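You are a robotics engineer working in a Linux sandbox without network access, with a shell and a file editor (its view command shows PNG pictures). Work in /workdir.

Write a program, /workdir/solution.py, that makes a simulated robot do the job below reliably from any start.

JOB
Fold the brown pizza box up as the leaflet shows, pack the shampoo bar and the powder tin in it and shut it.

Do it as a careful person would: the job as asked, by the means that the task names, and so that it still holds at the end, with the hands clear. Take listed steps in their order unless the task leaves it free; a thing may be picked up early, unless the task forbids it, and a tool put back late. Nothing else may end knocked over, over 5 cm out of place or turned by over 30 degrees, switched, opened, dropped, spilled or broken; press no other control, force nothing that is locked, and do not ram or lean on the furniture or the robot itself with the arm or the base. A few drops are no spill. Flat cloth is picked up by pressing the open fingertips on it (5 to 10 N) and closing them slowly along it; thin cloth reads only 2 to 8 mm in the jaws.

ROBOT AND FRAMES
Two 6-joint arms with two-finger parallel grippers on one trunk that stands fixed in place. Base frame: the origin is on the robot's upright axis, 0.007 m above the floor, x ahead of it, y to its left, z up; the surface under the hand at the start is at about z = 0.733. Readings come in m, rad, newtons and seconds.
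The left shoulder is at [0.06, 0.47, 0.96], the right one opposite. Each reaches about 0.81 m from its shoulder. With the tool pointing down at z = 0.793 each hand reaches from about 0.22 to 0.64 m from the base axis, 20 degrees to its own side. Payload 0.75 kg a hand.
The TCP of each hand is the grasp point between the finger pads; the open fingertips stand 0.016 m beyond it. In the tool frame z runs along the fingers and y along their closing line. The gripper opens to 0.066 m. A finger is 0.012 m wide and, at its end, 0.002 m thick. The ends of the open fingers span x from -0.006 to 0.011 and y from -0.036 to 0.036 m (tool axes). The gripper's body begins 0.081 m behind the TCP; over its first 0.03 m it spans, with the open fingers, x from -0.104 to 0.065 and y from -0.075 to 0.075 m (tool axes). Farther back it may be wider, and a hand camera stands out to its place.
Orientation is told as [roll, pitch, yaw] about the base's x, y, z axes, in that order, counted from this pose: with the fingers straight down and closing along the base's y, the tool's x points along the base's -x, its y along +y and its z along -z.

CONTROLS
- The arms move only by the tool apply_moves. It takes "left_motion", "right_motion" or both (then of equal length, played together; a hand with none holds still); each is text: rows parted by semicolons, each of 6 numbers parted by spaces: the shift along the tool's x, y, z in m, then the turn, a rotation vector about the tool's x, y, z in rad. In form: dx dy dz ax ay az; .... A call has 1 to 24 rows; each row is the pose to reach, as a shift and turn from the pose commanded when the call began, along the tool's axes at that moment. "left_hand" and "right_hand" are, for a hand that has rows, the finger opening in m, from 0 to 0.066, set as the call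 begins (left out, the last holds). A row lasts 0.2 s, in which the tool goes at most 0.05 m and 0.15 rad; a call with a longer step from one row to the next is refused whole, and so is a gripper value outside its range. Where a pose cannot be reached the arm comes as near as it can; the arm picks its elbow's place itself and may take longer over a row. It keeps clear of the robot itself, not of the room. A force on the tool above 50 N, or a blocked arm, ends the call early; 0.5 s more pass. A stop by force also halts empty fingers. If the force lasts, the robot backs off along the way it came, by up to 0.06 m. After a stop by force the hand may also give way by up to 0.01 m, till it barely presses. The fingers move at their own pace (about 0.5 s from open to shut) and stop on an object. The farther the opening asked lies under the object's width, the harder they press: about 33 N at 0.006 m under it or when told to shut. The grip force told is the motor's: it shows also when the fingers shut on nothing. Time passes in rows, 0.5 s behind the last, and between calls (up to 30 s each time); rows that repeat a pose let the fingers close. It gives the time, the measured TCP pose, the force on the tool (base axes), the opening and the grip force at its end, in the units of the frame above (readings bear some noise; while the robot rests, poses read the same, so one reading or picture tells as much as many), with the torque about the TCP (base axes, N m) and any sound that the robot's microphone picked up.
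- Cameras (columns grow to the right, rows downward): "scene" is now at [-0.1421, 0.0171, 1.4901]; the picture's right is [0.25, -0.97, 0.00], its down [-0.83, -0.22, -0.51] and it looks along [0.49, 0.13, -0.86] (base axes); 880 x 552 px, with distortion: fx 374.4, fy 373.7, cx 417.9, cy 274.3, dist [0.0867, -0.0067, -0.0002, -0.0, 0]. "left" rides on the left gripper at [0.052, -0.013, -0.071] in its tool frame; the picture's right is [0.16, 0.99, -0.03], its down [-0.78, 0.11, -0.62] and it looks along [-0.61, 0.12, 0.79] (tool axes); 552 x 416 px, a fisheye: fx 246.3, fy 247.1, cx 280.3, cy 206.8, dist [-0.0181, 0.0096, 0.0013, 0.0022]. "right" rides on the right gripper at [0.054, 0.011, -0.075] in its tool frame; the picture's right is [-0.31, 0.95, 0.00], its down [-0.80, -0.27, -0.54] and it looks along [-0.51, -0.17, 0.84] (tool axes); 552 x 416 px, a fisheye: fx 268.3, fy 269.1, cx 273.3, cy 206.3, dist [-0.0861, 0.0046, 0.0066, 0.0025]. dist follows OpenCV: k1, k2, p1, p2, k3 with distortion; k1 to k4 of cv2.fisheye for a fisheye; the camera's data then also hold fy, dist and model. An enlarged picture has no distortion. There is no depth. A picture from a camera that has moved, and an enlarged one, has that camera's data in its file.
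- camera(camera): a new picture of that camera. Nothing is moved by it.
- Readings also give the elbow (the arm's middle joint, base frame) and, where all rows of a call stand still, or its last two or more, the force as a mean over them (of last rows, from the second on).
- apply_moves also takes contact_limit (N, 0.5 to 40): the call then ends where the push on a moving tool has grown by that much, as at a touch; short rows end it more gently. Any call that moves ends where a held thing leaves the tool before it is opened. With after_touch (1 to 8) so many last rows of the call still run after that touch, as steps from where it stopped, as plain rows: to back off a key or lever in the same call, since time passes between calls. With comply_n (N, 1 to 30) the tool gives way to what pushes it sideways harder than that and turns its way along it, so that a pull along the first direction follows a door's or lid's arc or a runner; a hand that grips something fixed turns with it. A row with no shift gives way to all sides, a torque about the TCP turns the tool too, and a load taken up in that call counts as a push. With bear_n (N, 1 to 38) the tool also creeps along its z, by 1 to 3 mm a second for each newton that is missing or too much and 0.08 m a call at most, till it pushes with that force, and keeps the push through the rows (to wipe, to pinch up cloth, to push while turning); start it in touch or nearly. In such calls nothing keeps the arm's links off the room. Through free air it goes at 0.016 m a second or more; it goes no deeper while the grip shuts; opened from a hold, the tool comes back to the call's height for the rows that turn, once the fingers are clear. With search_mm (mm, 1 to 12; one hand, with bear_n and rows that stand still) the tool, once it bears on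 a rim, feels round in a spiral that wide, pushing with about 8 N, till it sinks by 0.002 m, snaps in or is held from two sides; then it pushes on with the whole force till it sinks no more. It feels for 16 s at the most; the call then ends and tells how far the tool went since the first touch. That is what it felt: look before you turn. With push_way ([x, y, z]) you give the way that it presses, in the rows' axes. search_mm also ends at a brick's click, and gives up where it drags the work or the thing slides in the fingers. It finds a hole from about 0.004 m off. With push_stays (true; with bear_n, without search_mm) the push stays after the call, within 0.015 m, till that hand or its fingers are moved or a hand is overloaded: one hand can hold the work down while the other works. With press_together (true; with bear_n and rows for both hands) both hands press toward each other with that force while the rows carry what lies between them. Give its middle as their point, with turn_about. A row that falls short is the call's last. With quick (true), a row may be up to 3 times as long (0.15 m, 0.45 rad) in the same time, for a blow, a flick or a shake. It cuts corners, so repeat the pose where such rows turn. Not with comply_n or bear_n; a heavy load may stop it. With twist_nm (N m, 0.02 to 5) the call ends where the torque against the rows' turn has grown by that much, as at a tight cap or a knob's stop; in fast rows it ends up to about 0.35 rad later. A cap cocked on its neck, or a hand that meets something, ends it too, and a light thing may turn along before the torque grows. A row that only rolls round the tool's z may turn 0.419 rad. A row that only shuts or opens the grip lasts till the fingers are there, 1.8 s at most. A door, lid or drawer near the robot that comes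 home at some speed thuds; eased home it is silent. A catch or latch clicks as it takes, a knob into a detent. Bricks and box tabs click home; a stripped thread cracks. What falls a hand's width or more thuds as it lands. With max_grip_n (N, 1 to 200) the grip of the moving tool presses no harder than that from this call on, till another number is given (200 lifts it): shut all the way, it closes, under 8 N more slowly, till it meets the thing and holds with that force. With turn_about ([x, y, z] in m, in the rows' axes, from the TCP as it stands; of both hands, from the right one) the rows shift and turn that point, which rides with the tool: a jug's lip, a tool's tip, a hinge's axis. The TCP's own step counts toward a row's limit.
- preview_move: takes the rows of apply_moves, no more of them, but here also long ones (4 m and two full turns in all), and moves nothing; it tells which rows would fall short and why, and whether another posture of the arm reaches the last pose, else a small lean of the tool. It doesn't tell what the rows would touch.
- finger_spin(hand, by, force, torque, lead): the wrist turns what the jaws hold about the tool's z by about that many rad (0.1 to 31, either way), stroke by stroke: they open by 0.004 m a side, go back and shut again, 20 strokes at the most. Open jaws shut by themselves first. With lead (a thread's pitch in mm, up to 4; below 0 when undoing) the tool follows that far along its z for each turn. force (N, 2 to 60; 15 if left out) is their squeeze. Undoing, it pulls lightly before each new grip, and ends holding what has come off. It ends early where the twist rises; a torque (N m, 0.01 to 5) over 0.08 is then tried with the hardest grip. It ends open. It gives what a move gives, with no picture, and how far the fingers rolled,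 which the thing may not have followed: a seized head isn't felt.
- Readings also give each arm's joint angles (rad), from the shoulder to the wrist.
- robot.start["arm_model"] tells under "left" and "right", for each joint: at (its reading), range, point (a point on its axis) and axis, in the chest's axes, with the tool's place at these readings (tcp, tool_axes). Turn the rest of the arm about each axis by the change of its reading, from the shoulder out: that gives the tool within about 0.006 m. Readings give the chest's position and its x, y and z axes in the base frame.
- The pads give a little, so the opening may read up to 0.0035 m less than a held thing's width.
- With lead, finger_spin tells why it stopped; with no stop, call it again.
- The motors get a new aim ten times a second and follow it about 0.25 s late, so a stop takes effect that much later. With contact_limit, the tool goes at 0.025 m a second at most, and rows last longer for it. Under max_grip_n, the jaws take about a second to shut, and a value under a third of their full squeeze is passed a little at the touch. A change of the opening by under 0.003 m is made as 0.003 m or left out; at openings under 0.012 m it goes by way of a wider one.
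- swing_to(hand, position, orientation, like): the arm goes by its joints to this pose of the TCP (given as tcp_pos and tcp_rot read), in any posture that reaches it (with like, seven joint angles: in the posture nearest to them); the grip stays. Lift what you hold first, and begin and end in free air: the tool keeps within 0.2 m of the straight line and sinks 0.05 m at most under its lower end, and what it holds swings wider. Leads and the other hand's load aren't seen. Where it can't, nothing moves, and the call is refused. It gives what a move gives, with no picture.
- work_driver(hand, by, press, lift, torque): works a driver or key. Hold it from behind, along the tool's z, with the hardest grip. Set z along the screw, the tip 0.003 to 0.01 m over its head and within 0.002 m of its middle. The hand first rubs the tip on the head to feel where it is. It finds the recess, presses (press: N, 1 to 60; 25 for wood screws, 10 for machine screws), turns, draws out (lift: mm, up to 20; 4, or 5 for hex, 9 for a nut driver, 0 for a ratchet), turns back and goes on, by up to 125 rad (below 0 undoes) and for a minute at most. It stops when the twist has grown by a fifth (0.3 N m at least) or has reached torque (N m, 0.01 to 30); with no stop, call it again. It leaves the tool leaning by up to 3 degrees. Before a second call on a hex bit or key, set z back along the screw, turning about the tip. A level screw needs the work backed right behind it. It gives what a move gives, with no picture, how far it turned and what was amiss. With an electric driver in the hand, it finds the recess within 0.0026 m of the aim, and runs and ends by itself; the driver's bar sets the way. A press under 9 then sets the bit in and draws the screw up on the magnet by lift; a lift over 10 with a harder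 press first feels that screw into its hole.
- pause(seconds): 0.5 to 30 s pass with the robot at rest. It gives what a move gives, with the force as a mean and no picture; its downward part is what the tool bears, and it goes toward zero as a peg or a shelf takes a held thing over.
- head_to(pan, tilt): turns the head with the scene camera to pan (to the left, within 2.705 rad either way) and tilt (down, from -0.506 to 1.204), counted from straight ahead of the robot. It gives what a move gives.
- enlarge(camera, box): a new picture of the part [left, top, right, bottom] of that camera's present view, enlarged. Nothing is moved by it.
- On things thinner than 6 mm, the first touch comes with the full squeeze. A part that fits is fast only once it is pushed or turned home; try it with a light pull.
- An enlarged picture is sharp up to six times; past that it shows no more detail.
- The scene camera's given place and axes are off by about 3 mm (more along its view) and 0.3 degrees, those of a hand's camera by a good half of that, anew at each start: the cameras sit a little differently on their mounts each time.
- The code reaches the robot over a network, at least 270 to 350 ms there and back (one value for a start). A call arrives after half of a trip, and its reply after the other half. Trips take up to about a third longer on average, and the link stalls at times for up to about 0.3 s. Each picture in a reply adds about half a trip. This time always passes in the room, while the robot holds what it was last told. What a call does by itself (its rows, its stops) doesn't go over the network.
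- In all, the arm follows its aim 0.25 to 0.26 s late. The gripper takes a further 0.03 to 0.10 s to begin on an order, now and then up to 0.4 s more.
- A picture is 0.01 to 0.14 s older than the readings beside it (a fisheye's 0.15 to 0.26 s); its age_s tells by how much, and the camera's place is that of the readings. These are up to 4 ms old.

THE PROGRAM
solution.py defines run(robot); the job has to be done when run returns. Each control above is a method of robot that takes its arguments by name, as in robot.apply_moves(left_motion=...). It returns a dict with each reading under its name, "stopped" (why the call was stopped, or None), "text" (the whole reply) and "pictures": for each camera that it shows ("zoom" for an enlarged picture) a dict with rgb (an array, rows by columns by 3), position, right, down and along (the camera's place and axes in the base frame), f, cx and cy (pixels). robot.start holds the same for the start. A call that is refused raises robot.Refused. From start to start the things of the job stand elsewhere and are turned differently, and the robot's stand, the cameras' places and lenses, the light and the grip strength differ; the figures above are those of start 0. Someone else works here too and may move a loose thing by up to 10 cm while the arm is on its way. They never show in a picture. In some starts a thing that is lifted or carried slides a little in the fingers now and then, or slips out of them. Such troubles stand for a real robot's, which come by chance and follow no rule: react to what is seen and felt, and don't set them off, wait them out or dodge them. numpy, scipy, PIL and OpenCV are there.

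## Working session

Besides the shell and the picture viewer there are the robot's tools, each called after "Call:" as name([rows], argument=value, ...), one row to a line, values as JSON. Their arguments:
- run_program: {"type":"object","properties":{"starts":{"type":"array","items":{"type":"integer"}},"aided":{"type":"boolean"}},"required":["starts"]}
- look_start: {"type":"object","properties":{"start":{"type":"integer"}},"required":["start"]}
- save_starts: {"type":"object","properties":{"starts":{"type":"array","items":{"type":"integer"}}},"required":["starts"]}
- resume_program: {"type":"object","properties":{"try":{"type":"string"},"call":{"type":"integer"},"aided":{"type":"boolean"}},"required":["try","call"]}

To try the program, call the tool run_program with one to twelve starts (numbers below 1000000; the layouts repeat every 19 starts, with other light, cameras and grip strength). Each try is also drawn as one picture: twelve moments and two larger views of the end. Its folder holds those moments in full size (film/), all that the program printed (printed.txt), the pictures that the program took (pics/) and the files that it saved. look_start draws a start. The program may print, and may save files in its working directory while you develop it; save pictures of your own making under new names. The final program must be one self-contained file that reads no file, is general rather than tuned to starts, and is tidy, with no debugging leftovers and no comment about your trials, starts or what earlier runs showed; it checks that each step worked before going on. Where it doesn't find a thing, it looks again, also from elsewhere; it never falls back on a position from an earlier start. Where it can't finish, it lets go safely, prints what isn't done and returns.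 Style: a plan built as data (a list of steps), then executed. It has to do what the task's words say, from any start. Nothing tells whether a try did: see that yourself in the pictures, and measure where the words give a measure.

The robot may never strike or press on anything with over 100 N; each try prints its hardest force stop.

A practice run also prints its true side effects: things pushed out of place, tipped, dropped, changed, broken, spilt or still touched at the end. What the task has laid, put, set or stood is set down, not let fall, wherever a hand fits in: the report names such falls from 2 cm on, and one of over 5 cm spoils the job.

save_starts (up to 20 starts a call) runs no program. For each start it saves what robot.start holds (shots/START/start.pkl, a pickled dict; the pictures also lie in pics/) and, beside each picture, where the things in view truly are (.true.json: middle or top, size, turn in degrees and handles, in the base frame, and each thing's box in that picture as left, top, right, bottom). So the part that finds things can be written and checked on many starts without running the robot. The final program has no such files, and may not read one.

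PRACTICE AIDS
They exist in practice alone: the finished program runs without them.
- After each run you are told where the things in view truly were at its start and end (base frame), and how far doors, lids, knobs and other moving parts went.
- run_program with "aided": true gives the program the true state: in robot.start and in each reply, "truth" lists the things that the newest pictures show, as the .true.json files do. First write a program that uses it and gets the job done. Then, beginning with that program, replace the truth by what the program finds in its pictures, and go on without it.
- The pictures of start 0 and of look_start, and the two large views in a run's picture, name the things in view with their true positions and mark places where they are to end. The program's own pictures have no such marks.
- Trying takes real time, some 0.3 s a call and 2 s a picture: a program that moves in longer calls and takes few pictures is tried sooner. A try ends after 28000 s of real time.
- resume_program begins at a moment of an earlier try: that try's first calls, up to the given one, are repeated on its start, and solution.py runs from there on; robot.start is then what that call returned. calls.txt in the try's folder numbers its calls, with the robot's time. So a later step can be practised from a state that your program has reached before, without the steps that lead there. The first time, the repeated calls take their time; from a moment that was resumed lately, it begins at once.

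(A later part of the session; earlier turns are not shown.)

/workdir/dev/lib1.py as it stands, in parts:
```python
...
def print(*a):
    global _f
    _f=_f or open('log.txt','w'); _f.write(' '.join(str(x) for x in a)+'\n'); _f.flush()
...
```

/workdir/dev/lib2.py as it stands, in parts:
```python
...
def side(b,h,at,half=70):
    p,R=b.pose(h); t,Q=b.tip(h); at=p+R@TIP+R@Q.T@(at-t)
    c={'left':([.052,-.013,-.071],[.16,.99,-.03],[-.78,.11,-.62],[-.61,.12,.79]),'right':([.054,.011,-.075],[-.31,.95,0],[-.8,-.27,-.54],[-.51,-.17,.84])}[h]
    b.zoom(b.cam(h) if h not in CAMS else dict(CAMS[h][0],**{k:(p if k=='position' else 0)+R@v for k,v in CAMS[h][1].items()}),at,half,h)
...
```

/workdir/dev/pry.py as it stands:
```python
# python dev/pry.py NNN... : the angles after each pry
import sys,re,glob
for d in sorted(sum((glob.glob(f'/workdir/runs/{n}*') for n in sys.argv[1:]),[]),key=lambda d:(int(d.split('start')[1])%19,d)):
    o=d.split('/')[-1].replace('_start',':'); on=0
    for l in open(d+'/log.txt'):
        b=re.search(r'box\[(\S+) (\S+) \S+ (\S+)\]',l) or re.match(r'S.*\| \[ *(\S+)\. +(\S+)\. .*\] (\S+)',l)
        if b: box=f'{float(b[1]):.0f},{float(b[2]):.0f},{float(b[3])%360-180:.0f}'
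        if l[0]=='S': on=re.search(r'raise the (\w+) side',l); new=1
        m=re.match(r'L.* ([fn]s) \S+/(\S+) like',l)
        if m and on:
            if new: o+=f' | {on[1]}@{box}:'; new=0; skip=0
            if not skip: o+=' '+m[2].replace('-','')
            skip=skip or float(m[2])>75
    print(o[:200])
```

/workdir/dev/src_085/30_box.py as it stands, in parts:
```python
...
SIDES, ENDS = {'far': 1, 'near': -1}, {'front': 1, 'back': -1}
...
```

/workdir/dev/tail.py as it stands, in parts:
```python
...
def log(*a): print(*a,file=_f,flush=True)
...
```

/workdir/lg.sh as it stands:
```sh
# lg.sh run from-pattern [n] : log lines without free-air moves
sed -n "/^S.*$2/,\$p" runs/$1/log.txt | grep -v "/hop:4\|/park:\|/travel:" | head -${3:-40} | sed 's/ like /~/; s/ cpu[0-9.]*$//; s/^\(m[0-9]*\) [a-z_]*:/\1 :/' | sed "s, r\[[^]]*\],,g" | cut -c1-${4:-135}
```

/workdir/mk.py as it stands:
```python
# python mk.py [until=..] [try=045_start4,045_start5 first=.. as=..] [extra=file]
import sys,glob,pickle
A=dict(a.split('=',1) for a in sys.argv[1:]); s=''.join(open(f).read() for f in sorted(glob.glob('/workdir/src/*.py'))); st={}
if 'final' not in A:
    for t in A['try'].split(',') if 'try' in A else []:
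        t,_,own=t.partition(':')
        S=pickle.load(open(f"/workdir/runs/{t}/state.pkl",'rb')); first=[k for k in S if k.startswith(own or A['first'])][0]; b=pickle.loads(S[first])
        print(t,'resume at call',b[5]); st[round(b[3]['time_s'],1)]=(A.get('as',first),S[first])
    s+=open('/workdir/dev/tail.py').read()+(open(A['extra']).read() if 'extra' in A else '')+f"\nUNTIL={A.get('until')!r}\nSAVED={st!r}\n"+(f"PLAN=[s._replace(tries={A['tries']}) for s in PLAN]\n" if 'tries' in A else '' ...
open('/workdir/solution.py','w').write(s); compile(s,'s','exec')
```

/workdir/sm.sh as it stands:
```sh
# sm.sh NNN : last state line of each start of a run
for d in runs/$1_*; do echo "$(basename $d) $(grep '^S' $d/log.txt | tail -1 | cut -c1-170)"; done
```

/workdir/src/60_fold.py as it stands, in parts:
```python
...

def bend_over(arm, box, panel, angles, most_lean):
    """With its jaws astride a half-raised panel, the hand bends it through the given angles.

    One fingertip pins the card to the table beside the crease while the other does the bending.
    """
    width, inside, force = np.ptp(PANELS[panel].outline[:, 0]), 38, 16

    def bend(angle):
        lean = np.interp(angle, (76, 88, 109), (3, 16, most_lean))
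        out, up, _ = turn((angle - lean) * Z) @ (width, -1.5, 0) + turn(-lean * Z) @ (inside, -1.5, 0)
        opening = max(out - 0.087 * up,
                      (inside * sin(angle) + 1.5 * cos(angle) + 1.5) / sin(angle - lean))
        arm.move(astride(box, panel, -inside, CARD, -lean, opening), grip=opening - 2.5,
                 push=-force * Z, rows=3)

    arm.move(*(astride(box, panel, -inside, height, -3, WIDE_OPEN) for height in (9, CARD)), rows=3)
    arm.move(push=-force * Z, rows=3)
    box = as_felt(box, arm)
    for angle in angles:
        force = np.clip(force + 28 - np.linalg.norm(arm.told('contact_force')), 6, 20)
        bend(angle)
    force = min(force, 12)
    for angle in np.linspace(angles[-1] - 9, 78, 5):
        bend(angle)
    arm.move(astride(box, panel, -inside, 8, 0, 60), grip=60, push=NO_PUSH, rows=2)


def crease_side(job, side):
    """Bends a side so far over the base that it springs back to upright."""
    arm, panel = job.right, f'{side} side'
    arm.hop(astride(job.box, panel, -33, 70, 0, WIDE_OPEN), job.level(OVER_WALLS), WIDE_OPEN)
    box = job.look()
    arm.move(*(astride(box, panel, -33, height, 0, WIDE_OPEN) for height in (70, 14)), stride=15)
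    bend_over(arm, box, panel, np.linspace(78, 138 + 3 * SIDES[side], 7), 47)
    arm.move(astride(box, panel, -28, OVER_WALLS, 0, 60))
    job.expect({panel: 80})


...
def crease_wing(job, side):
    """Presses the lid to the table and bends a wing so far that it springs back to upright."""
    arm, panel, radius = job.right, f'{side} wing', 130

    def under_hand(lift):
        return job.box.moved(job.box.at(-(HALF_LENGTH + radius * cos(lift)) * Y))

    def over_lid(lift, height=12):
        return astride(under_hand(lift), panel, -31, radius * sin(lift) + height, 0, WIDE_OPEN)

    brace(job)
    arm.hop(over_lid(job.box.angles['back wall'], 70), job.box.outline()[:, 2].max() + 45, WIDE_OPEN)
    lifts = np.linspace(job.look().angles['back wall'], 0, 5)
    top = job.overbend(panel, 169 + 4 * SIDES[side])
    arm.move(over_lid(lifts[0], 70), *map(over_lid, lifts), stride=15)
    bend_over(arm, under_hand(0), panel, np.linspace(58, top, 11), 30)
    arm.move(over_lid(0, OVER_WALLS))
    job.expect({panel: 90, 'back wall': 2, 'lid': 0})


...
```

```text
truly, at the end (base frame, m): brown pizza box middle [0.359, -0.041, 0.735], turned -176.0 degrees; shampoo bar middle [0.338, -0.045, 0.747], turned 94.0 degrees; brown pizza box inside top [0.36, -0.042, 0.736], turned -176.0 degrees; powder tin middle [0.393, -0.073, 0.746], turned 127.0 degrees
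truly, parts that move: brown pizza box back wall turns from 90 (shut) to 0 (open) degrees: -0 at the start, -1.4 to 90.5 on the way, 87.5 at the end; brown pizza box left back ear turns from 90 (shut) to 0 (open) degrees: 0 at the start, -28.8 to 154.4 on the way, 89.4 at the end; brown pizza box left side turns from 90 (shut) to 0 (open) degrees: -0 at the start, -0 to 147.3 on the way, 89.8 at the end; brown pizza box lid turns from 90 (shut) to 0 (open) degrees: 0 at the start, -0.3 to 94.9 on the way, 94.9 at the end; brown pizza box left lid wing turns from 90 (shut) to 0 (open) degrees: 0 at the start, -0.2 to 158.4 on the way, 87.8 at the end; brown pizza box right back ear turns from 90 (shut) to 0 (open) degrees: 0 at the start, -19.7 to 153.7 on the way, 89.4 at the end; brown pizza box right side turns from 90 (shut) to 0 (open) degrees: -0 at the start, -0 to 142.7 on the way, 89.8 at the end; brown pizza box right lid wing turns from 90 (shut) to 0 (open) degrees: 0 at the start, 0 to 169.5 on the way, 93.4 at the end
The box is folded, packed and shut.

start 47: the program ran to its end; ended at 1796 s after 900 calls; force stops 0; side effects: none; picture: runs/087_start47/film.png
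truly, at the start (base frame, m): brown pizza box middle [0.453, -0.006, 0.744], turned -168.0 degrees; shampoo bar middle [0.356, 0.249, 0.757], turned 20.0 degrees; brown pizza box inside top [0.453, -0.007, 0.746], turned -168.0 degrees; powder tin middle [0.446, 0.269, 0.757], turned 40.0 degrees; brown pizza box right side middle [0.35, -0.027, 0.744], turned to -0.0 degrees (shut 90.0, open 0.0); brown pizza box right back ear middle [0.37, -0.125, 0.744], turned to 0.0 degrees (shut 90.0, open 0.0); brown pizza box right front ear middle [0.329, 0.073, 0.744], turned to -0.0 degrees (shut 90.0, open 0.0); brown pizza box back wall middle [0.473, -0.104, 0.744], turned to -0.0 degrees (shut 90.0, open 0.0); brown pizza box front wall middle [0.433, 0.093, 0.744], turned to -0.0 degrees (shut 90.0, open 0.0); brown pizza box wall top middle [0.427, 0.12, 0.744], turned to -0.0 degrees (shut 90.0, open 0.0); brown pizza box inner wall middle [0.422, 0.146, 0.744], turned to 0.0 degrees (shut 90.0, open 0.0); laundry tub middle [0.545, 0.524, 0.782], turned -78.0 degrees; brown pizza box right lid wing middle [0.4, -0.22, 0.744], turned to 0.0 degrees (shut 90.0, open 0.0); goods tray middle [0.402, 0.263, 0.749], turned -69.0 degrees; brown pizza box left side middle [0.557, 0.016, 0.744], turned to -0.0 degrees (shut 90.0, open 0.0); checked towel middle [0.562, 0.553, 0.771], its own corners [[0.49, 0.516, 0.748], [0.558, 0.457, 0.765], [0.684, 0.642, 0.795], [0.505, 0.499, 0.792]], 19% lying open
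truly, at the end (base frame, m): brown pizza box middle [0.368, 0.006, 0.745], turned -177.0 degrees; shampoo bar middle [0.393, 0.023, 0.756], turned 93.0 degrees; brown pizza box inside top [0.368, 0.004, 0.746], turned -177.0 degrees; powder tin middle [0.336, 0.013, 0.756], turned 44.0 degrees; laundry tub middle [0.545, 0.524, 0.782], turned -78.0 degrees; checked towel middle [0.562, 0.553, 0.771], its own corners [[0.49, 0.516, 0.748], [0.558, 0.457, 0.765], [0.684, 0.642, 0.795], [0.505, 0.499, 0.792]], 19% lying open; goods tray middle [0.401, 0.263, 0.749], turned -69.0 degrees
truly, parts that move: brown pizza box right side turns from 90 (shut) to 0 (open) degrees: -0 at the start, -0.1 to 138 on the way, 89.8 at the end; brown pizza box right back ear turns from 90 (shut) to 0 (open) degrees: 0 at the start, -8.2 to 153.4 on the way, 89.4 at the end; brown pizza box right front ear turns from 90 (shut) to 0 (open) degrees: -0 at the start, -8.2 to 149.1 on the way, 89.6 at the end; brown pizza box back wall turns from 90 (shut) to 0 (open) degrees: -0 at the start, -3.4 to 90.5 on the way, 87.5 at the end; brown pizza box front wall turns from 90 (shut) to 0 (open) degrees: -0 at the start, -2.8 to 90.6 on the way, 89.4 at the end; brown pizza box wall top turns from 90 (shut) to 0 (open) degrees: -0 at the start, -0.1 to 98 on the way, 94.9 at the end; brown pizza box inner wall turns from 90 (shut) to 0 (open) degrees: 0 at the start, 0 to 104.8 on the way, 84.2 at the end; brown pizza box right lid wing turns from 90 (shut) to 0 (open) degrees: 0 at the start, 0 to 163.8 on the way, 92 at the end
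Trying to crease the far wing: the check did not pass.
Trying to crease the far wing: the check did not pass.
Trying to crease the far wing: the check did not pass.
Trying to fold the flap: the card is not between the fingers.
The box is folded, packed and shut.

start 58: the program ran to its end; ended at 1466 s after 733 calls; force stops 0; side effects: none; picture: runs/087_start58/film.png
truly, at the start (base frame, m): brown pizza box middle [0.339, -0.315, 0.747], turned 152.0 degrees; shampoo bar middle [0.501, -0.033, 0.759], turned 137.0 degrees; brown pizza box inside top [0.338, -0.317, 0.749], turned 152.0 degrees; powder tin middle [0.408, -0.048, 0.759], turned 92.0 degrees; brown pizza box back wall middle [0.292, -0.404, 0.747], turned to -0.0 degrees (shut 90.0, open 0.0); brown pizza box left back ear middle [0.386, -0.453, 0.747], turned to 0.0 degrees (shut 90.0, open 0.0); brown pizza box lid middle [0.248, -0.489, 0.747], turned to 0.0 degrees (shut 90.0, open 0.0); brown pizza box left side middle [0.433, -0.364, 0.747], turned to -0.0 degrees (shut 90.0, open 0.0); brown pizza box left lid wing middle [0.331, -0.536, 0.747], turned to 0.0 degrees (shut 90.0, open 0.0); brown pizza box right back ear middle [0.199, -0.355, 0.747], turned to 0.0 degrees (shut 90.0, open 0.0); brown pizza box right front ear middle [0.293, -0.175, 0.747], turned to -0.0 degrees (shut 90.0, open 0.0); goods tray middle [0.459, -0.036, 0.751], turned 95.0 degrees; brown pizza box right side middle [0.246, -0.266, 0.747], turned to -0.0 degrees (shut 90.0, open 0.0); brown pizza box right lid wing middle [0.162, -0.447, 0.747], turned to 0.0 degrees (shut 90.0, open 0.0); brown pizza box front wall middle [0.386, -0.226, 0.747], turned to -0.0 degrees (shut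 90.0, open 0.0); brown pizza box inner wall middle [0.411, -0.178, 0.747], turned to 0.0 degrees (shut 90.0, open 0.0)
truly, at the end (base frame, m): brown pizza box middle [0.365, -0.21, 0.747], turned 170.0 degrees; shampoo bar middle [0.395, -0.202, 0.759], turned 79.0 degrees; brown pizza box inside top [0.365, -0.212, 0.749], turned 170.0 degrees; powder tin middle [0.332, -0.222, 0.758], turned 98.0 degrees; brown pizza box back wall middle [0.352, -0.287, 0.772], turned to 87.5 degrees (shut 90.0, open 0.0); brown pizza box right back ear middle [0.299, -0.274, 0.772], turned to 89.4 degrees (shut 90.0, open 0.0); brown pizza box left back ear middle [0.407, -0.292, 0.772], turned to 89.4 degrees (shut 90.0, open 0.0); brown pizza box lid middle [0.364, -0.217, 0.793], turned to 94.0 degrees (shut 90.0, open 0.0); brown pizza box right lid wing middle [0.289, -0.202, 0.775], turned to 91.7 degrees (shut 90.0, open 0.0); brown pizza box left lid wing middle [0.44, -0.227, 0.775], turned to 90.9 degrees (shut 90.0, open 0.0); brown pizza box right side middle [0.285, -0.197, 0.772], turned to 89.5 degrees (shut 90.0, open 0.0); brown pizza box left side middle [0.446, -0.224, 0.772], turned to 89.5 degrees (shut 90.0, open 0.0); leaflet middle [0.649, -0.35, 0.879], turned -110.0 degrees; brown pizza box wall top middle [0.377, -0.138, 0.796], turned to 85.4 degrees (shut 90.0, open 0.0); brown pizza box lid flap middle [0.376, -0.146, 0.772], turned to 85.7 degrees (shut 90.0, open 0.0)
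truly, parts that move: brown pizza box back wall turns from 90 (shut) to 0 (open) degrees: -0 at the start, -1.5 to 90.5 on the way, 87.5 at the end; brown pizza box left back ear turns from 90 (shut) to 0 (open) degrees: 0 at the start, -17.1 to 154.3 on the way, 89.4 at the end; brown pizza box lid turns from 90 (shut) to 0 (open) degrees: 0 at the start, -0.2 to 94 on the way, 94 at the end; brown pizza box left side turns from 90 (shut) to 0 (open) degrees: -0 at the start, -0 to 142.5 on the way, 89.5 at the end; brown pizza box left lid wing turns from 90 (shut) to 0 (open) degrees: 0 at the start, 0 to 161.5 on the way, 90.9 at the end; brown pizza box right back ear turns from 90 (shut) to 0 (open) degrees: 0 at the start, -15.5 to 153.8 on the way, 89.4 at the end; brown pizza box right front ear turns from 90 (shut) to 0 (open) degrees: -0 at the start, -15.6 to 151.1 on the way, 89.6 at the end; brown pizza box right side turns from 90 (shut) to 0 (open) degrees: -0 at the start, -0.1 to 142.1 on the way, 89.5 at the end
The box is folded, packed and shut.

start 74: the program ran to its end; ended at 1492 s after 749 calls; force stops 0; side effects: none; picture: runs/087_start74/film.png
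truly, at the start (base frame, m): brown pizza box middle [0.448, -0.227, 0.737], turned -152.0 degrees; shampoo bar middle [0.377, 0.071, 0.75], turned -54.0 degrees; brown pizza box inside top [0.449, -0.228, 0.738], turned -152.0 degrees; powder tin middle [0.473, 0.061, 0.749], turned 175.0 degrees; goods tray middle [0.421, 0.056, 0.741], turned -95.0 degrees; brown pizza box inner wall middle [0.375, -0.09, 0.737], turned to 0.0 degrees (shut 90.0, open 0.0); brown pizza box wall top middle [0.388, -0.113, 0.737], turned to -0.0 degrees (shut 90.0, open 0.0); brown pizza box right side middle [0.354, -0.276, 0.737], turned to -0.0 degrees (shut 90.0, open 0.0); brown pizza box right front ear middle [0.307, -0.185, 0.737], turned to -0.0 degrees (shut 90.0, open 0.0); brown pizza box front wall middle [0.401, -0.138, 0.737], turned to -0.0 degrees (shut 90.0, open 0.0); brown pizza box left front ear middle [0.493, -0.087, 0.737], turned to -0.0 degrees (shut 90.0, open 0.0); brown pizza box right back ear middle [0.401, -0.365, 0.737], turned to 0.0 degrees (shut 90.0, open 0.0); brown pizza box back wall middle [0.495, -0.316, 0.737], turned to -0.0 degrees (shut 90.0, open 0.0); brown pizza box left side middle [0.541, -0.178, 0.737], turned to -0.0 degrees (shut 90.0, open 0.0); brown pizza box right lid wing middle [0.456, -0.448, 0.737], turned to 0.0 degrees (shut 90.0, open 0.0); brown pizza box left back ear middle [0.588, -0.266, 0.737], turned to 0.0 degrees (shut 90.0, open 0.0)
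truly, at the end (base frame, m): brown pizza box middle [0.375, -0.122, 0.737], turned -177.0 degrees; brown pizza box inside top [0.375, -0.124, 0.738], turned -177.0 degrees; powder tin middle [0.347, -0.138, 0.748], turned -98.0 degrees; brown pizza box right back ear middle [0.325, -0.199, 0.761], turned to 89.4 degrees (shut 90.0, open 0.0); brown pizza box back wall middle [0.38, -0.2, 0.761], turned to 87.6 degrees (shut 90.0, open 0.0); brown pizza box left back ear middle [0.434, -0.193, 0.761], turned to 89.4 degrees (shut 90.0, open 0.0); checked towel middle [0.613, 0.348, 0.766], its own corners [[0.53, 0.32, 0.74], [0.596, 0.255, 0.752], [0.736, 0.432, 0.81], [0.548, 0.301, 0.779]], 18% lying open; laundry tub middle [0.594, 0.321, 0.78], turned -85.0 degrees
truly, parts that move: brown pizza box inner wall turns from 90 (shut) to 0 (open) degrees: 0 at the start, 0 to 106.8 on the way, 86.4 at the end; brown pizza box wall top turns from 90 (shut) to 0 (open) degrees: -0 at the start, -0.1 to 98 on the way, 92.8 at the end; brown pizza box right side turns from 90 (shut) to 0 (open) degrees: -0 at the start, -0.1 to 138.1 on the way, 89.7 at the end; brown pizza box right front ear turns from 90 (shut) to 0 (open) degrees: -0 at the start, -8.4 to 150.9 on the way, 89.6 at the end; brown pizza box front wall turns from 90 (shut) to 0 (open) degrees: -0 at the start, -1.4 to 90.7 on the way, 89.4 at the end; brown pizza box left front ear turns from 90 (shut) to 0 (open) degrees: -0 at the start, -19.3 to 154.6 on the way, 89.6 at the end; brown pizza box right back ear turns from 90 (shut) to 0 (open) degrees: 0 at the start, -8.4 to 153.6 on the way, 89.4 at the end; brown pizza box back wall turns from 90 (shut) to 0 (open) degrees: -0 at the start,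 -2.1 to 90.5 on the way, 87.6 at the end
Trying to crease the far wing: the check did not pass.
Trying to pack the tin: the tin is not between the fingers.
The box is folded, packed and shut.

start 75: the program ran to its end; ended at 1481 s after 718 calls; force stops 0; side effects: none; picture: runs/087_start75/film.png
truly, at the start (base frame, m): brown pizza box middle [0.345, -0.057, 0.734], turned -154.0 degrees; shampoo bar middle [0.299, 0.353, 0.747], turned -17.0 degrees; brown pizza box inside top [0.346, -0.059, 0.736], turned -154.0 degrees; powder tin middle [0.415, 0.307, 0.747], turned 126.0 degrees; brown pizza box back wall middle [0.389, -0.148, 0.734], turned to -0.0 degrees (shut 90.0, open 0.0); brown pizza box right side middle [0.25, -0.103, 0.734], turned to -0.0 degrees (shut 90.0, open 0.0); brown pizza box front wall middle [0.301, 0.034, 0.734], turned to -0.0 degrees (shut 90.0, open 0.0); brown pizza box left side middle [0.44, -0.011, 0.734], turned to -0.0 degrees (shut 90.0, open 0.0); brown pizza box right back ear middle [0.294, -0.193, 0.734], turned to 0.0 degrees (shut 90.0, open 0.0); brown pizza box wall top middle [0.289, 0.058, 0.734], turned to -0.0 degrees (shut 90.0, open 0.0); brown pizza box left back ear middle [0.484, -0.101, 0.734], turned to 0.0 degrees (shut 90.0, open 0.0); brown pizza box right front ear middle [0.206, -0.011, 0.734], turned to -0.0 degrees (shut 90.0, open 0.0); brown pizza box left front ear middle [0.395, 0.081, 0.734], turned to -0.0 degrees (shut 90.0, open 0.0); brown pizza box inner wall middle [0.278, 0.083, 0.734], turned to 0.0 degrees (shut 90.0, open 0.0); goods tray middle [0.35, 0.326, 0.739], turned -100.0 degrees; brown pizza box lid middle [0.431, -0.234, 0.734], turned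 to 0.0 degrees (shut 90.0, open 0.0)
truly, at the end (base frame, m): brown pizza box middle [0.374, -0.019, 0.734], turned -172.0 degrees; shampoo bar middle [0.348, -0.009, 0.746], turned -81.0 degrees; brown pizza box inside top [0.374, -0.02, 0.736], turned -172.0 degrees; powder tin middle [0.414, -0.026, 0.746], turned 120.0 degrees; laundry tub middle [0.483, 0.549, 0.774], turned -77.0 degrees; checked towel middle [0.5, 0.581, 0.764], its own corners [[0.415, 0.548, 0.737], [0.496, 0.474, 0.749], [0.605, 0.696, 0.824], [0.437, 0.527, 0.798]], 17% lying open; goods tray middle [0.35, 0.326, 0.739], turned -100.0 degrees
truly, parts that move: brown pizza box back wall turns from 90 (shut) to 0 (open) degrees: -0 at the start, -2.1 to 90.6 on the way, 87.5 at the end; brown pizza box right side turns from 90 (shut) to 0 (open) degrees: -0 at the start, -0 to 137.6 on the way, 89.5 at the end; brown pizza box front wall turns from 90 (shut) to 0 (open) degrees: -0 at the start, -3 to 90.7 on the way, 89.4 at the end; brown pizza box left side turns from 90 (shut) to 0 (open) degrees: -0 at the start, -0 to 142.4 on the way, 89.5 at the end; brown pizza box right back ear turns from 90 (shut) to 0 (open) degrees: 0 at the start, -7.6 to 154.3 on the way, 89.4 at the end; brown pizza box wall top turns from 90 (shut) to 0 (open) degrees: -0 at the start, -0.1 to 98.9 on the way, 90.9 at the end; brown pizza box left back ear turns from 90 (shut) to 0 (open) degrees: 0 at the start, -16.6 to 154.7 on the way, 89.4 at the end; brown pizza box right front ear turns from 90 (shut) to 0 (open) degrees: -0 at the start, -7.6 to 150.2 on the way, 89.6 at the end
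The box is folded, packed and shut.

start 76: the program ran to its end; ended at 1429 s after 692 calls; force stops 0; side effects: none; picture: runs/087_start76/film.png
truly, at the start (base frame, m): brown pizza box middle [0.433, -0.114, 0.735], turned 138.0 degrees; shampoo bar middle [0.553, 0.135, 0.748], turned -179.0 degrees; brown pizza box inside top [0.432, -0.115, 0.736], turned 138.0 degrees; powder tin middle [0.465, 0.15, 0.747], turned 108.0 degrees; brown pizza box back wall middle [0.366, -0.189, 0.735], turned to -0.0 degrees (shut 90.0, open 0.0); brown pizza box right back ear middle [0.287, -0.119, 0.735], turned to 0.0 degrees (shut 90.0, open 0.0); brown pizza box left back ear middle [0.445, -0.258, 0.735], turned to 0.0 degrees (shut 90.0, open 0.0); brown pizza box right side middle [0.354, -0.043, 0.735], turned to -0.0 degrees (shut 90.0, open 0.0); brown pizza box lid middle [0.303, -0.261, 0.735], turned to 0.0 degrees (shut 90.0, open 0.0); brown pizza box left side middle [0.512, -0.184, 0.735], turned to -0.0 degrees (shut 90.0, open 0.0); brown pizza box right front ear middle [0.422, 0.033, 0.735], turned to -0.0 degrees (shut 90.0, open 0.0); brown pizza box right lid wing middle [0.229, -0.2, 0.735], turned to 0.0 degrees (shut 90.0, open 0.0); brown pizza box left lid wing middle [0.372, -0.326, 0.735], turned to 0.0 degrees (shut 90.0, open 0.0); brown pizza box front wall middle [0.5, -0.038, 0.735], turned to -0.0 degrees (shut 90.0, open 0.0); brown pizza box wall top middle [0.518, -0.018, 0.735], turned to -0.0 degrees (shut 90.0, open 0.0); brown pizza box left front ear middle [0.58, -0.107, 0.735], turned to -0.0 degrees (shut 90.0, open 0.0)
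truly, at the end (base frame, m): brown pizza box middle [0.36, -0.042, 0.735], turned -178.0 degrees; shampoo bar middle [0.392, -0.047, 0.747], turned 93.0 degrees; brown pizza box inside top [0.36, -0.044, 0.736], turned -178.0 degrees; powder tin middle [0.332, -0.036, 0.746], turned -115.0 degrees
truly, parts that move: brown pizza box back wall turns from 90 (shut) to 0 (open) degrees: -0 at the start, -2.5 to 90.6 on the way, 87.5 at the end; brown pizza box right back ear turns from 90 (shut) to 0 (open) degrees: 0 at the start, -12.6 to 154.1 on the way, 89.4 at the end; brown pizza box left back ear turns from 90 (shut) to 0 (open) degrees: 0 at the start, -25.9 to 154.5 on the way, 89.4 at the end; brown pizza box right side turns from 90 (shut) to 0 (open) degrees: -0 at the start, -0 to 139.7 on the way, 89.8 at the end; brown pizza box lid turns from 90 (shut) to 0 (open) degrees: 0 at the start, -0.4 to 94.8 on the way, 94.8 at the end; brown pizza box left side turns from 90 (shut) to 0 (open) degrees: -0 at the start, -0 to 141.8 on the way, 89.8 at the end; brown pizza box right front ear turns from 90 (shut) to 0 (open) degrees: -0 at the start, -12.6 to 150 on the way, 89.6 at the end; brown pizza box right lid wing turns from 90 (shut) to 0 (open) degrees: 0 at the start, 0 to 168.5 on the way, 92.4 at the end
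Trying to crease the far wing: the check did not pass.
The box is folded, packed and shut.
```

```bash
cd /workdir; sh sm.sh 087 | cut -d' ' -f1,9-; cat > dev/wg.sh <<'E'
for d in runs/$1_start*; do echo -n "${d#*start}: "; awk '/^S.*crease the far wing/{f=1} /^S.*raise the back wall anew/{f=0} f&&/^L/&&/wi /{match($0,/[fn]wi [0-9-]+\/[0-9]+/); printf "%s ", substr($0,RSTART,RLENGTH)} f&&/^m/&&/wi=1[0-9][0-9]/{match($0,/[fn]wi=1[0-9][0-9]/); v=substr($0,RSTART+4,3)+0; if(v>mx)mx=v} f&&/^L/&&/wi /{printf "(%d); ", mx; mx=0}' $d/log.txt; echo; done
E
sh dev/wg.sh 087; python dev/pry.py 087
```

```text
087_start38 -176.0 top=95 fs=90 ns=90 ffe=90 nfe=90 fbe=89 nbe=89 fw=89 roll=90 bw=88 lid=95 fwi=88 nwi=93 flap=85 cpu 74
087_start40 -177.0 top=86 fs=90 ns=90 ffe=90 nfe=90 fbe=89 nbe=89 fw=89 roll=90 bw=88 lid=94 fwi=92 nwi=94 flap=86 cpu 84
087_start41  735.] -176.0 top=94 fs=90 ns=90 ffe=90 nfe=90 fbe=89 nbe=89 fw=89 roll=90 bw=88 lid=95 fwi=93 nwi=90 flap=84 cpu 92
087_start44 -168.0 top=95 fs=90 ns=90 ffe=90 nfe=90 fbe=89 nbe=89 fw=89 roll=90 bw=88 lid=95 fwi=93 nwi=92 flap=85 cpu 85
087_start45 177.0 top=95 fs=90 ns=90 ffe=90 nfe=90 fbe=89 nbe=89 fw=89 roll=90 bw=88 lid=95 fwi=89 nwi=92 flap=85 cpu 95
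087_start47 6. 745.] -177.0 top=95 fs=90 ns=90 ffe=90 nfe=90 fbe=89 nbe=89 fw=89 roll=90 bw=88 lid=95 fwi=92 nwi=92 flap=84 cpu 118
087_start52 -176.0 top=95 fs=90 ns=90 ffe=90 nfe=90 fbe=89 nbe=89 fw=89 roll=90 bw=88 lid=95 fwi=93 nwi=95 flap=85 cpu 77
087_start54 -177.0 top=95 fs=90 ns=90 ffe=90 nfe=90 fbe=89 nbe=89 fw=89 roll=90 bw=88 lid=95 fwi=92 nwi=92 flap=85 cpu 86
087_start58  747.] 170.0 top=85 fs=90 ns=90 ffe=90 nfe=90 fbe=89 nbe=89 fw=89 roll=90 bw=88 lid=94 fwi=91 nwi=92 flap=86 cpu 83
087_start74  737.] -177.0 top=93 fs=90 ns=90 ffe=90 nfe=90 fbe=89 nbe=89 fw=89 roll=90 bw=88 lid=95 fwi=96 nwi=93 flap=85 cpu 111
087_start75 -172.0 top=91 fs=90 ns=90 ffe=90 nfe=90 fbe=89 nbe=89 fw=89 roll=90 bw=88 lid=94 fwi=93 nwi=92 flap=85 cpu 79
087_start76 -178.0 top=95 fs=90 ns=90 ffe=90 nfe=90 fbe=89 nbe=89 fw=89 roll=90 bw=88 lid=95 fwi=92 nwi=92 flap=85 cpu 79
38: fwi 86/88 (158); nwi 95/94 (170); 
40: fwi 80/85 (152); fwi 88/92 (160); nwi 95/94 (170); 
41: fwi 62/65 (118); fwi 84/88 (157); fwi 89/93 (158); nwi 90/90 (162); 
44: fwi 82/87 (156); fwi 88/93 (158); nwi 93/93 (168); 
45: fwi 87/89 (160); nwi 121/92 (168); 
47: fwi 62/66 (118); fwi 80/83 (148); fwi 85/88 (153); fwi 89/92 (160); nwi 140/92 (164); 
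52: fwi 84/87 (154); fwi 91/93 (162); nwi 96/96 (170); 
54: fwi 85/88 (158); fwi 91/93 (160); nwi 93/93 (168); 
58: fwi 87/91 (160); nwi 92/92 (168); 
74: fwi 84/89 (159); fwi 92/97 (168); nwi 116/93 (168); 
75: fwi 90/94 (164); nwi 94/93 (169); 
76: fwi 84/88 (157); fwi 89/93 (161); nwi 93/93 (168); 
087:38 | far@433,-114,-42: 0 18 28 35 90 | near@394,-185,-7: 0 16 29 36 89
087:76 | far@433,-114,-42: 0 16 27 36 89 | near@402,-185,-7: 0 18 32 90
087:58 | far@339,-315,-28: 0 17 28 35 90 | near@398,-307,-15: 0 0 0 0 1 18 31 38 89
087:40 | far@365,-73,-20: 0 17 29 40 88 | near@386,-185,1: 1 0 0 0 0 0 0 17 29 46 46 89
087:41 | far@338,-251,-11: 0 0 16 30 47 47 88 | near@366,-257,7: 1 0 0 0 0 0 0 0 0 0 0 16 27 44 88
087:44 | far@361,-120,-8: 0 17 28 36 47 89 | near@393,-182,3: 0 17 31 39 89
087:45 | far@335,-117,14: 0 16 28 36 90 | near@397,-148,-7: 0 16 29 36 89
087:47 | far@398,-72,-22: 0 17 30 45 88 | near@389,-187,2: 0 0 0 17 29 50 88
087:52 | far@416,-165,-3: 0 17 30 48 88 | near@384,-185,2: 1 0 17 29 37 88
087:54 | far@370,-143,-4: 0 17 29 39 89 | near@390,-187,2: 0 17 28 37 90
087:74 | far@408,-256,17: 0 17 28 36 89 | near@412,-208,-1: 0 1 16 29 39 88
087:75 | far@348,-111,3: 0 7 20 31 43 89 | near@390,-186,2: 0 17 29 37 88
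```

```bash
cd /workdir && sh lg.sh 087_start47 "crease the far wing" 46 150 | grep -v "brace" | cut -d' ' -f2- | sed 's/:[0-9]*\/bend_over//' 
```

```text
t1106 crease the far wing | [378. -11. 745.] -175.0 top=93 fs=90 ns=90 ffe=90 nfe=90 fbe=84 nbe=84 fw=89 roll=90 bw=33 lid=3 fwi=54 nwi=54 flap=-
pic113 err[-2.9  4.1  0.7] ~0.85
:11/hop:5 r [78.7 -187.7 139 ] e[-0.3 -0.8 0.1] w66.1 F[-9 -6 0]
pic114 err[-1.9  4.2  0.7] ~0.85
:14 r [80 -208.3 13.8] e[1 -1.7 1.7] w66.1 F[1 0 3] fbe=81 bw=4
:15 r [70.8 -208.9 5.8] e[-1.2 -2.3 1 ] w65.8 F[-3 -3 4] bw=0 lid=1 flap=-4
:16 r [70.2 -209.1 4.1] e[-1.7 -2.5 -0.7] w65.3 F[2 -1 17] flap=0
:20 r [66.4 -209.3 4 ] e[-0.7 -0.2 -0.6] w56.8 F[10 6 9] fwi=63
:20 r [63.2 -210.1 4 ] e[-0.3 -0.9 -0.4] w49.6 F[10 6 9] fwi=73
:20 r [58 -210.7 6 ] e[-3.1 -1.6 -0.5] w45.2 F[8 5 8] fwi=84
:20 r [55.5 -211.5 10.5] e[-3.6 -2.4 -0.1] w45.2 F[8 6 9] fwi=93
:20 r [52.8 -211.7 12.3] e[-3.1 -2.6 -0.1] w38.9 F[5 5 10] fwi=106
:20 r [51.2 -212.2 11.8] e[-1.4 -3 -0 ] w32.8 F[5 3 10] fwi=112
:20 r [49.6 -212.6 11.1] e[-1.2 -3.5 0.3] w29.0 F[7 4 8] fwi=118
:20 r [48.3 -213.1 9.9] e[-0.6 -4 0.1] w24.1 F[6 1 8] box[374 -11 745 -177]
:20 r [46.5 -213.5 8.9] e[-0.4 -4.4 0.3] w20.3 F[7 3 7] bw=-2
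:20 r [43.8 -214 7.4] e[-0.5 -4.9 0.4] w14.5 F[7 2 7] fwi=114 box[371 -8 745 -180]
:20 r [40.7 -214.8 4.9] e[0 -5.7 -0.1] w4.9 F[4 1 9] bw=-0 box[368 -6 745 178]
:23 r [41.6 -214.4 6.9] e[-2 -5.3 0.2] w11.9 F[-2 -2 2] fwi=105
:23 r [44.9 -213.9 9.9] e[-3.4 -4.8 0.5] w22.9 F[-3 -3 3] fwi=89
:23 r [47.5 -213.6 11.6] e[-4.2 -4.5 0.3] w30.7 F[-5 -4 3] fwi=75
:23 r [52 -213.2 11.2] e[-5.3 -4.1 -0.6] w40.6 F[-9 -5 17] fwi=67 box[367 -4 745 177]
:23 r [56.4 -213.6 4.3] e[-4.8 -4.5 -0.9] w46.1 F[-8 -5 17]
:24 r [65.9 -211.3 8.6] e[-1.4 -2.2 0.6] w60.0 F[-7 -4 2] flap=-4
:16 r [78.8 -208.6 79 ] e[-0.2 -2 -1 ] w60.0 F[-1 1 -3] nbe=80
pic115 err[-2.3  4.2  0.5] fwi 62/66~0.90
pic116 err[-2.3  4.3  0.5] ~0.90
<lambda>:0/slide_box:4 l [0.5 57.5 54.8] e[-0.8 -2.5 3.8] w66.1 F[1 1 -2]
<lambda>:0/slide_box:4 l [-1 57.1 81.6] e[-2.3 -2.9 1.6] w66.1 F[4 -3 -4]
<lambda>:0/slide_box:4 l [-3 58.1 230.7] e[-4.3 -1.9 0.7] w66.1 F[-1 0 -4]
<lambda>:0/slide_box:4 l [-86.8 498.1 277.1] e[-0 -0.2 -1.8] w66.1 F[-4 -1 -3]
<lambda>:0/slide_box:4 r [119.7 -201.8 228.5] e[0.8 -2.1 -1.5] w60.0 F[0 1 -3]
<lambda>:0/slide_box:4 r [-44.1 -500 281.4] e[-1.6 0.7 2.5] w60.0 F[5 -1 1]
pic117 err[-2.2  4.6  0.4] ~0.91
pic119 err[-2.3  4.5  0.4] ~0.91
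<lambda>:0/slide_box:9 r [86.5 -36.9 63.7] e[-2 -1.9 -4.3] w49.9 F[-9 -10 1]
<lambda>:0/slide_box:9 r [88.2 -35.9 67.8] e[-0.3 -0.9 -0.2] w49.9 F[-10 -10 0]
pic120 err[-2.3  4.6  0.4] ~0.90
<lambda>:0/slide_box:9 r [88.5 -33.2 12.9] e[0 1.8 -0.1] w49.9 F[0 2 2]
<lambda>:0/slide_box:9 r [84.8 -36.3 11.4] e[3.3 -1.3 -1.6] w1.7 F[10 11 -3] box[371 -6 745 176]
<lambda>:0/slide_box:9 r [97 -28.1 11.8] e[2.6 -0.5 -1.2] w1.7 F[-10 -11 0] box[379 -10 745 -175]
<lambda>:0/slide_box:10 r [84.8 -36.8 11.8] e[3.3 -1.8 -1.2] w43.8 F[-10 -11 1] bw=2
<lambda>:0/slide_box:10 r [84.4 -37.4 76.5] e[2.9 -2.4 -3.5] w43.8 F[1 0 -4]
pic121 err[-2.4  4.9  0.3] ~0.80
```

```bash
cd /workdir && python - <<'E'
import sys; sys.path.insert(0,'/workdir'); from ed import *
rep("def bend_over(arm, box, panel, angles, most_lean):","def bend_over(arm, box, panel, angles, most_lean, most_force):",1)
rep("6, 20)\n","6, most_force)\n",1)
rep("SIDES[side], 7), 47)","SIDES[side], 7), 47, 20)",1)
rep("np.linspace(58, top, 11), 30)","np.linspace(58, top, 11), 30, 24 + 4 * SIDES[side])",1)
E
python mk.py until="raise the back wall anew" try=087_start47,087_start41,087_start40,087_start75 "first=crease the far wing"; sh lg.sh 087_start41 "raise the near side" 44 170 | cut -d' ' -f2- | grep -v "slide_box" | sed 's/:[0-9]*\/pry//'
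```

```text
087_start47 resume at call 556
087_start41 resume at call 635
087_start40 resume at call 609
087_start75 resume at call 527
t366 raise the near side | [ 366. -257.  735.] -173.0 top=0 fs=78 ffe=-8 fbe=-8
pic41 err[-2.6  1.  -0.3] ~0.97
pic42 err[-2.6  1.  -0.3] ~0.97
:3/hop:5 r [-102.8 -1 60 ] e[2.7 -1 0 ] w66.0 F[-4 -4 1]
pic43 err[-2.5  1.  -0.3] ns 6/1~0.96
:11 r [-107.4 -93 18.9] e[-0.6 -1 1.9] w59.1 F[1 0 2]
:13 r [-107.2 -92.8 13.5] e[-0.3 -0.8 1.5] w59.1 F[1 0 2]
:14 r [-109.5 -93.1 3.6] e[-2.6 -1.1 0.6] w59.1 F[-2 -2 2]
:15 r [-109.8 -93.4 3 ] e[-2.9 -1.4 0 ] w59.1 F[0 0 5]
:18 r [-109 -92.5 3.3] e[-2.6 -0.5 0.3] w34.5 F[-2 0 8] box[356 -257 735 -173]
:21 r [-108.5 -93 3 ] e[-4.1 -0.5 -0 ] w34.5 F[-2 0 19]
:22 r [-108.5 -93 3 ] e[-4.1 -0.5 -0 ] w34.5 F[-2 -1 20]
:26 r [-96 -91.2 13.5] e[4 1.3 -1 ] w31.5 F[-7 -3 28] box[363 -254 735 -173]
:29 r [-95.1 -89.9 12.6] e[5.2 2.5 1 ] w33.9 F[3 1 6] box[366 -253 735 -173]
:33 r [-100.4 -89.9 15.2] e[2.6 2.6 1.8] w37.8 F[5 0 -4]
:34 r [-101 -90.5 23.2] e[2 2 1.9] w37.8 F[4 1 -5]
:35 r [-105.2 -90.1 58.2] e[2.3 2.4 3.2] w58.8 F[4 1 -3]
pic44 err[-2.6  1.2 -0.3] ns 6/0~0.96
:11 r [-107.1 -91.2 18.4] e[-0.2 0.8 1.4] w58.8 F[1 0 2]
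:13 r [-107.7 -91.2 13.2] e[-0.9 0.8 1.2] w58.8 F[0 1 2]
:14 r [-108.1 -91.2 3.6] e[-1.2 0.8 0.6] w58.8 F[0 0 3]
:15 r [-108.3 -90.9 3 ] e[-1.4 1.1 -0 ] w59.1 F[0 -1 9] box[364 -253 735 -174]
:18 r [-108 -90.9 3.1] e[-1.7 1.1 0.1] w36.0 F[-1 0 8] box[353 -254 735 -173]
:21 r [-107.7 -91.1 2.8] e[-3.5 -0.2 -0.2] w35.1 F[-4 -1 17]
:22 r [-107.6 -91.1 2.8] e[-3.4 -0.2 -0.2] w35.1 F[-4 -2 16]
:26 r [-94.7 -89.3 13.9] e[4.5 1.6 -0.8] w32.4 F[-7 -4 26] box[361 -252 735 -174]
:29 r [-94.8 -88.5 12.6] e[4.9 2.4 0.8] w34.8 F[4 1 5] box[364 -251 735 -174]
:33 r [-100.5 -88.9 15.4] e[1.9 2 1.8] w38.7 F[5 1 -4] box[362 -251 735 -174]
:34 r [-100.8 -89.6 22.6] e[1.6 1.3 1.1] w38.7 F[5 0 -4]
:35 r [-105 -88.3 58.6] e[1.6 2.7 3.6] w58.8 F[4 1 -2]
pic45 err[-2.3  0.9  0.1] ns -1/0~0.97
:11 r [-107.6 -90.8 12.7] e[-0.6 1.2 1.9] w58.8 F[2 1 3]
:13 r [-107.8 -91.5 12.4] e[-0.8 0.5 1.2] w58.8 F[2 0 0]
:14 r [-108.7 -90.8 3.8] e[-1.8 1.2 1.6] w58.8 F[0 -1 3]
:15 r [-109.9 -90.4 2.2] e[-2.9 1.6 -0 ] w58.8 F[1 0 9]
:18 r [-110.5 -91.8 2.8] e[-4 0.2 0.3] w39.3 F[-1 1 8] box[358 -252 735 -173]
:21 r [-109.7 -91.8 2.4] e[-1.6 0 -0 ] w35.1 F[3 -1 20] box[361 -251 735 -173]
:22 r [-109.7 -91.8 2.4] e[-1.6 0 -0 ] w35.1 F[2 1 19]
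:26 r [-97.2 -90.3 13.9] e[4.3 1.6 -0.8] w32.1 F[-6 -3 25] box[368 -248 735 -173]
:29 r [-96.4 -89.4 12.6] e[5.6 2.4 0.9] w33.9 F[4 0 6] box[371 -248 735 -174]
:33 r [-102.2 -90.5 15.7] e[2.1 1.4 2.4] w38.1 F[4 1 -4]
:34 r [-103.2 -90.9 22.4] e[1.2 1 1.1] w38.1 F[4 2 -5]
:35 r [-105.9 -90.6 59.4] e[3.1 1.3 4.4] w59.1 F[5 2 -2]
pic46 err[-2.4  1.4  0.4] ns 6/0~0.97
```

```bash
cd /workdir && cat > dev/pry2.py <<'E'
import re,glob,sys
for r in sys.argv[1:]:
  for d in sorted(glob.glob(f'runs/{r}_start*')):
    L=open(d+'/log.txt').read().split('\n'); out=[]; bx=0; cur=None; side=''
    for l in L:
        if l.startswith('S'):
            if len(out)>1: print(d[5:],side,' | '.join(out))
            out=[]; side=' '.join(l.split()[2:6]); k=0; cur=None
            m=re.search(r'\| \[ *(-?\d+)',l); bx=int(m[1]) if m else bx
        if 'let_go' in l: k=-1
        m=re.search(r'[fn]s (-?\d+)/(-?\d+)',l)
        if l.startswith('L') and m and side.startswith('raise'):
            if cur: out.append(cur+f' ->{m[2]}'); cur=None
            if int(m[2])<4 and k>=0: cur=f"l{(2,2.5,1.5)[k%3] if int(m[1])<4 else 0}"
            k+=1
        m=re.search(r'box\[(-?\d+)',l); dx=int(m[1])-bx if m else 0; bx+=dx
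        if cur and 'pry:18' in l: cur+=' w'+re.search(r' w(\d+)',l)[1]+f' d{dx}'
    
E
python dev/pry2.py 084 087
```

```text
084_start29 raise the far side l2 w49 d0 ->0 | l2.5 w48 d2 ->17
084_start32 raise the near side l2 w48 d-3 ->0 | l2.5 w48 d-4 ->8
084_start36 raise the near side l2 w49 d-3 ->0 | l2.5 w48 d-3 ->16
087_start40 raise the near side l2 w34 d0 ->0 | l2.5 w35 d0 ->0 | l1.5 w34 d0 ->0 | l2 w35 d0 ->0 | l2.5 w39 d0 ->0 | l1.5 w35 d2 ->0 | l2 w41 d-3 ->17
087_start41 raise the far side l2 w53 d3 ->0 | l2.5 w42 d-2 ->16
087_start41 raise the near side l0 w34 d-10 ->0 | l0 w36 d-11 ->0 | l1.5 w39 d-4 ->0 | l0 w33 d-11 ->0 | l0 w34 d-13 ->0 | l1.5 w34 d0 ->0 | l0 w36 d-8 ->0 | l0 w35 d-11 ->0 | l0 w35 d-10 ->0 | l2 w42 d-4 ->16
087_start47 raise the near side l2 w35 d3 w66 d0 w35 d0 ->0 | l2.5 w45 d-4 ->0 | l1.5 w46 d-4 ->17
087_start52 raise the near side l2 w37 d0 ->0 | l2.5 w41 d-3 ->17
087_start58 raise the near side l0 w33 d-7 ->0 | l0 w34 d-6 ->0 | l0 w35 d-5 ->0 | l0 w48 d-4 ->1 | l2.5 w47 d-4 ->18
087_start74 raise the near side l0 w37 d0 ->1 | l2.5 w49 d-3 ->16
```

Call:
resume_program(try="087_start47", call=556, aided=true)

```text
start 47: the program ran to its end; ended at 1232 s after 79 calls; force stops 0; side effects: trial box roll is still touched; picture: runs/088_start47/film.png
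truly, at the start (base frame, m): brown pizza box middle [0.453, -0.006, 0.744], turned -168.0 degrees; shampoo bar middle [0.356, 0.249, 0.757], turned 20.0 degrees; brown pizza box inside top [0.453, -0.007, 0.746], turned -168.0 degrees; powder tin middle [0.446, 0.269, 0.757], turned 40.0 degrees; brown pizza box right side middle [0.35, -0.027, 0.744], turned to -0.0 degrees (shut 90.0, open 0.0); brown pizza box right back ear middle [0.37, -0.125, 0.744], turned to 0.0 degrees (shut 90.0, open 0.0); brown pizza box right front ear middle [0.329, 0.073, 0.744], turned to -0.0 degrees (shut 90.0, open 0.0); brown pizza box back wall middle [0.473, -0.104, 0.744], turned to -0.0 degrees (shut 90.0, open 0.0); brown pizza box front wall middle [0.433, 0.093, 0.744], turned to -0.0 degrees (shut 90.0, open 0.0); brown pizza box wall top middle [0.427, 0.12, 0.744], turned to -0.0 degrees (shut 90.0, open 0.0); brown pizza box inner wall middle [0.422, 0.146, 0.744], turned to 0.0 degrees (shut 90.0, open 0.0); laundry tub middle [0.545, 0.524, 0.782], turned -78.0 degrees; brown pizza box right lid wing middle [0.4, -0.22, 0.744], turned to 0.0 degrees (shut 90.0, open 0.0); goods tray middle [0.402, 0.263, 0.749], turned -69.0 degrees; brown pizza box left side middle [0.557, 0.016, 0.744], turned to -0.0 degrees (shut 90.0, open 0.0); checked towel middle [0.562, 0.553, 0.771], its own corners [[0.49, 0.516, 0.748], [0.558, 0.457, 0.765], [0.684, 0.642, 0.795], [0.505, 0.499, 0.792]], 19% lying open
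truly, at the end (base frame, m): brown pizza box middle [0.374, -0.006, 0.744], turned -177.0 degrees; shampoo bar middle [0.356, 0.249, 0.757], turned 20.0 degrees; brown pizza box inside top [0.374, -0.007, 0.746], turned -177.0 degrees; powder tin middle [0.446, 0.269, 0.757], turned 40.0 degrees; brown pizza box wall top middle [0.37, 0.068, 0.792], turned to 94.9 degrees (shut 90.0, open 0.0); brown pizza box front wall middle [0.37, 0.071, 0.769], turned to 89.5 degrees (shut 90.0, open 0.0); brown pizza box inner wall middle [0.371, 0.064, 0.768], turned to 84.2 degrees (shut 90.0, open 0.0); brown pizza box left front ear middle [0.423, 0.07, 0.769], turned to 89.6 degrees (shut 90.0, open 0.0); brown pizza box right front ear middle [0.318, 0.065, 0.769], turned to 89.6 degrees (shut 90.0, open 0.0); brown pizza box right lid wing middle [0.308, -0.208, 0.764], turned to 93.2 degrees (shut 90.0, open 0.0); brown pizza box left side middle [0.455, -0.002, 0.769], turned to 89.8 degrees (shut 90.0, open 0.0); brown pizza box right side middle [0.292, -0.01, 0.769], turned to 89.8 degrees (shut 90.0, open 0.0); brown pizza box lid middle [0.383, -0.202, 0.746], turned to 0.7 degrees (shut 90.0, open 0.0); brown pizza box right back ear middle [0.323, -0.086, 0.769], turned to 80.0 degrees (shut 90.0, open 0.0); brown pizza box lid flap middle [0.388, -0.293, 0.746], turned to -3.7 degrees (shut 90.0, open 0.0); brown pizza box back wall middle [0.379, -0.106, 0.745], turned to 0.3 degrees (shut 90.0, open 0.0)
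truly, parts that move: brown pizza box right side turns from 90 (shut) to 0 (open) degrees: -0 at the start, -0.1 to 138 on the way, 89.8 at the end; brown pizza box right back ear turns from 90 (shut) to 0 (open) degrees: 0 at the start, -8.2 to 153.4 on the way, 80 at the end; brown pizza box right front ear turns from 90 (shut) to 0 (open) degrees: -0 at the start, -8.2 to 149.1 on the way, 89.6 at the end; brown pizza box back wall turns from 90 (shut) to 0 (open) degrees: -0 at the start, -1.7 to 88.6 on the way, 0.3 at the end; brown pizza box front wall turns from 90 (shut) to 0 (open) degrees: -0 at the start, -2.8 to 90.6 on the way, 89.5 at the end; brown pizza box wall top turns from 90 (shut) to 0 (open) degrees: -0 at the start, -0.1 to 98 on the way, 94.9 at the end; brown pizza box inner wall turns from 90 (shut) to 0 (open) degrees: 0 at the start, 0 to 104.8 on the way, 84.2 at the end; brown pizza box right lid wing turns from 90 (shut) to 0 (open) degrees: 0 at the start, 0 to 167.2 on the way, 93.2 at the end
Trying to crease the far wing: the check did not pass.
```

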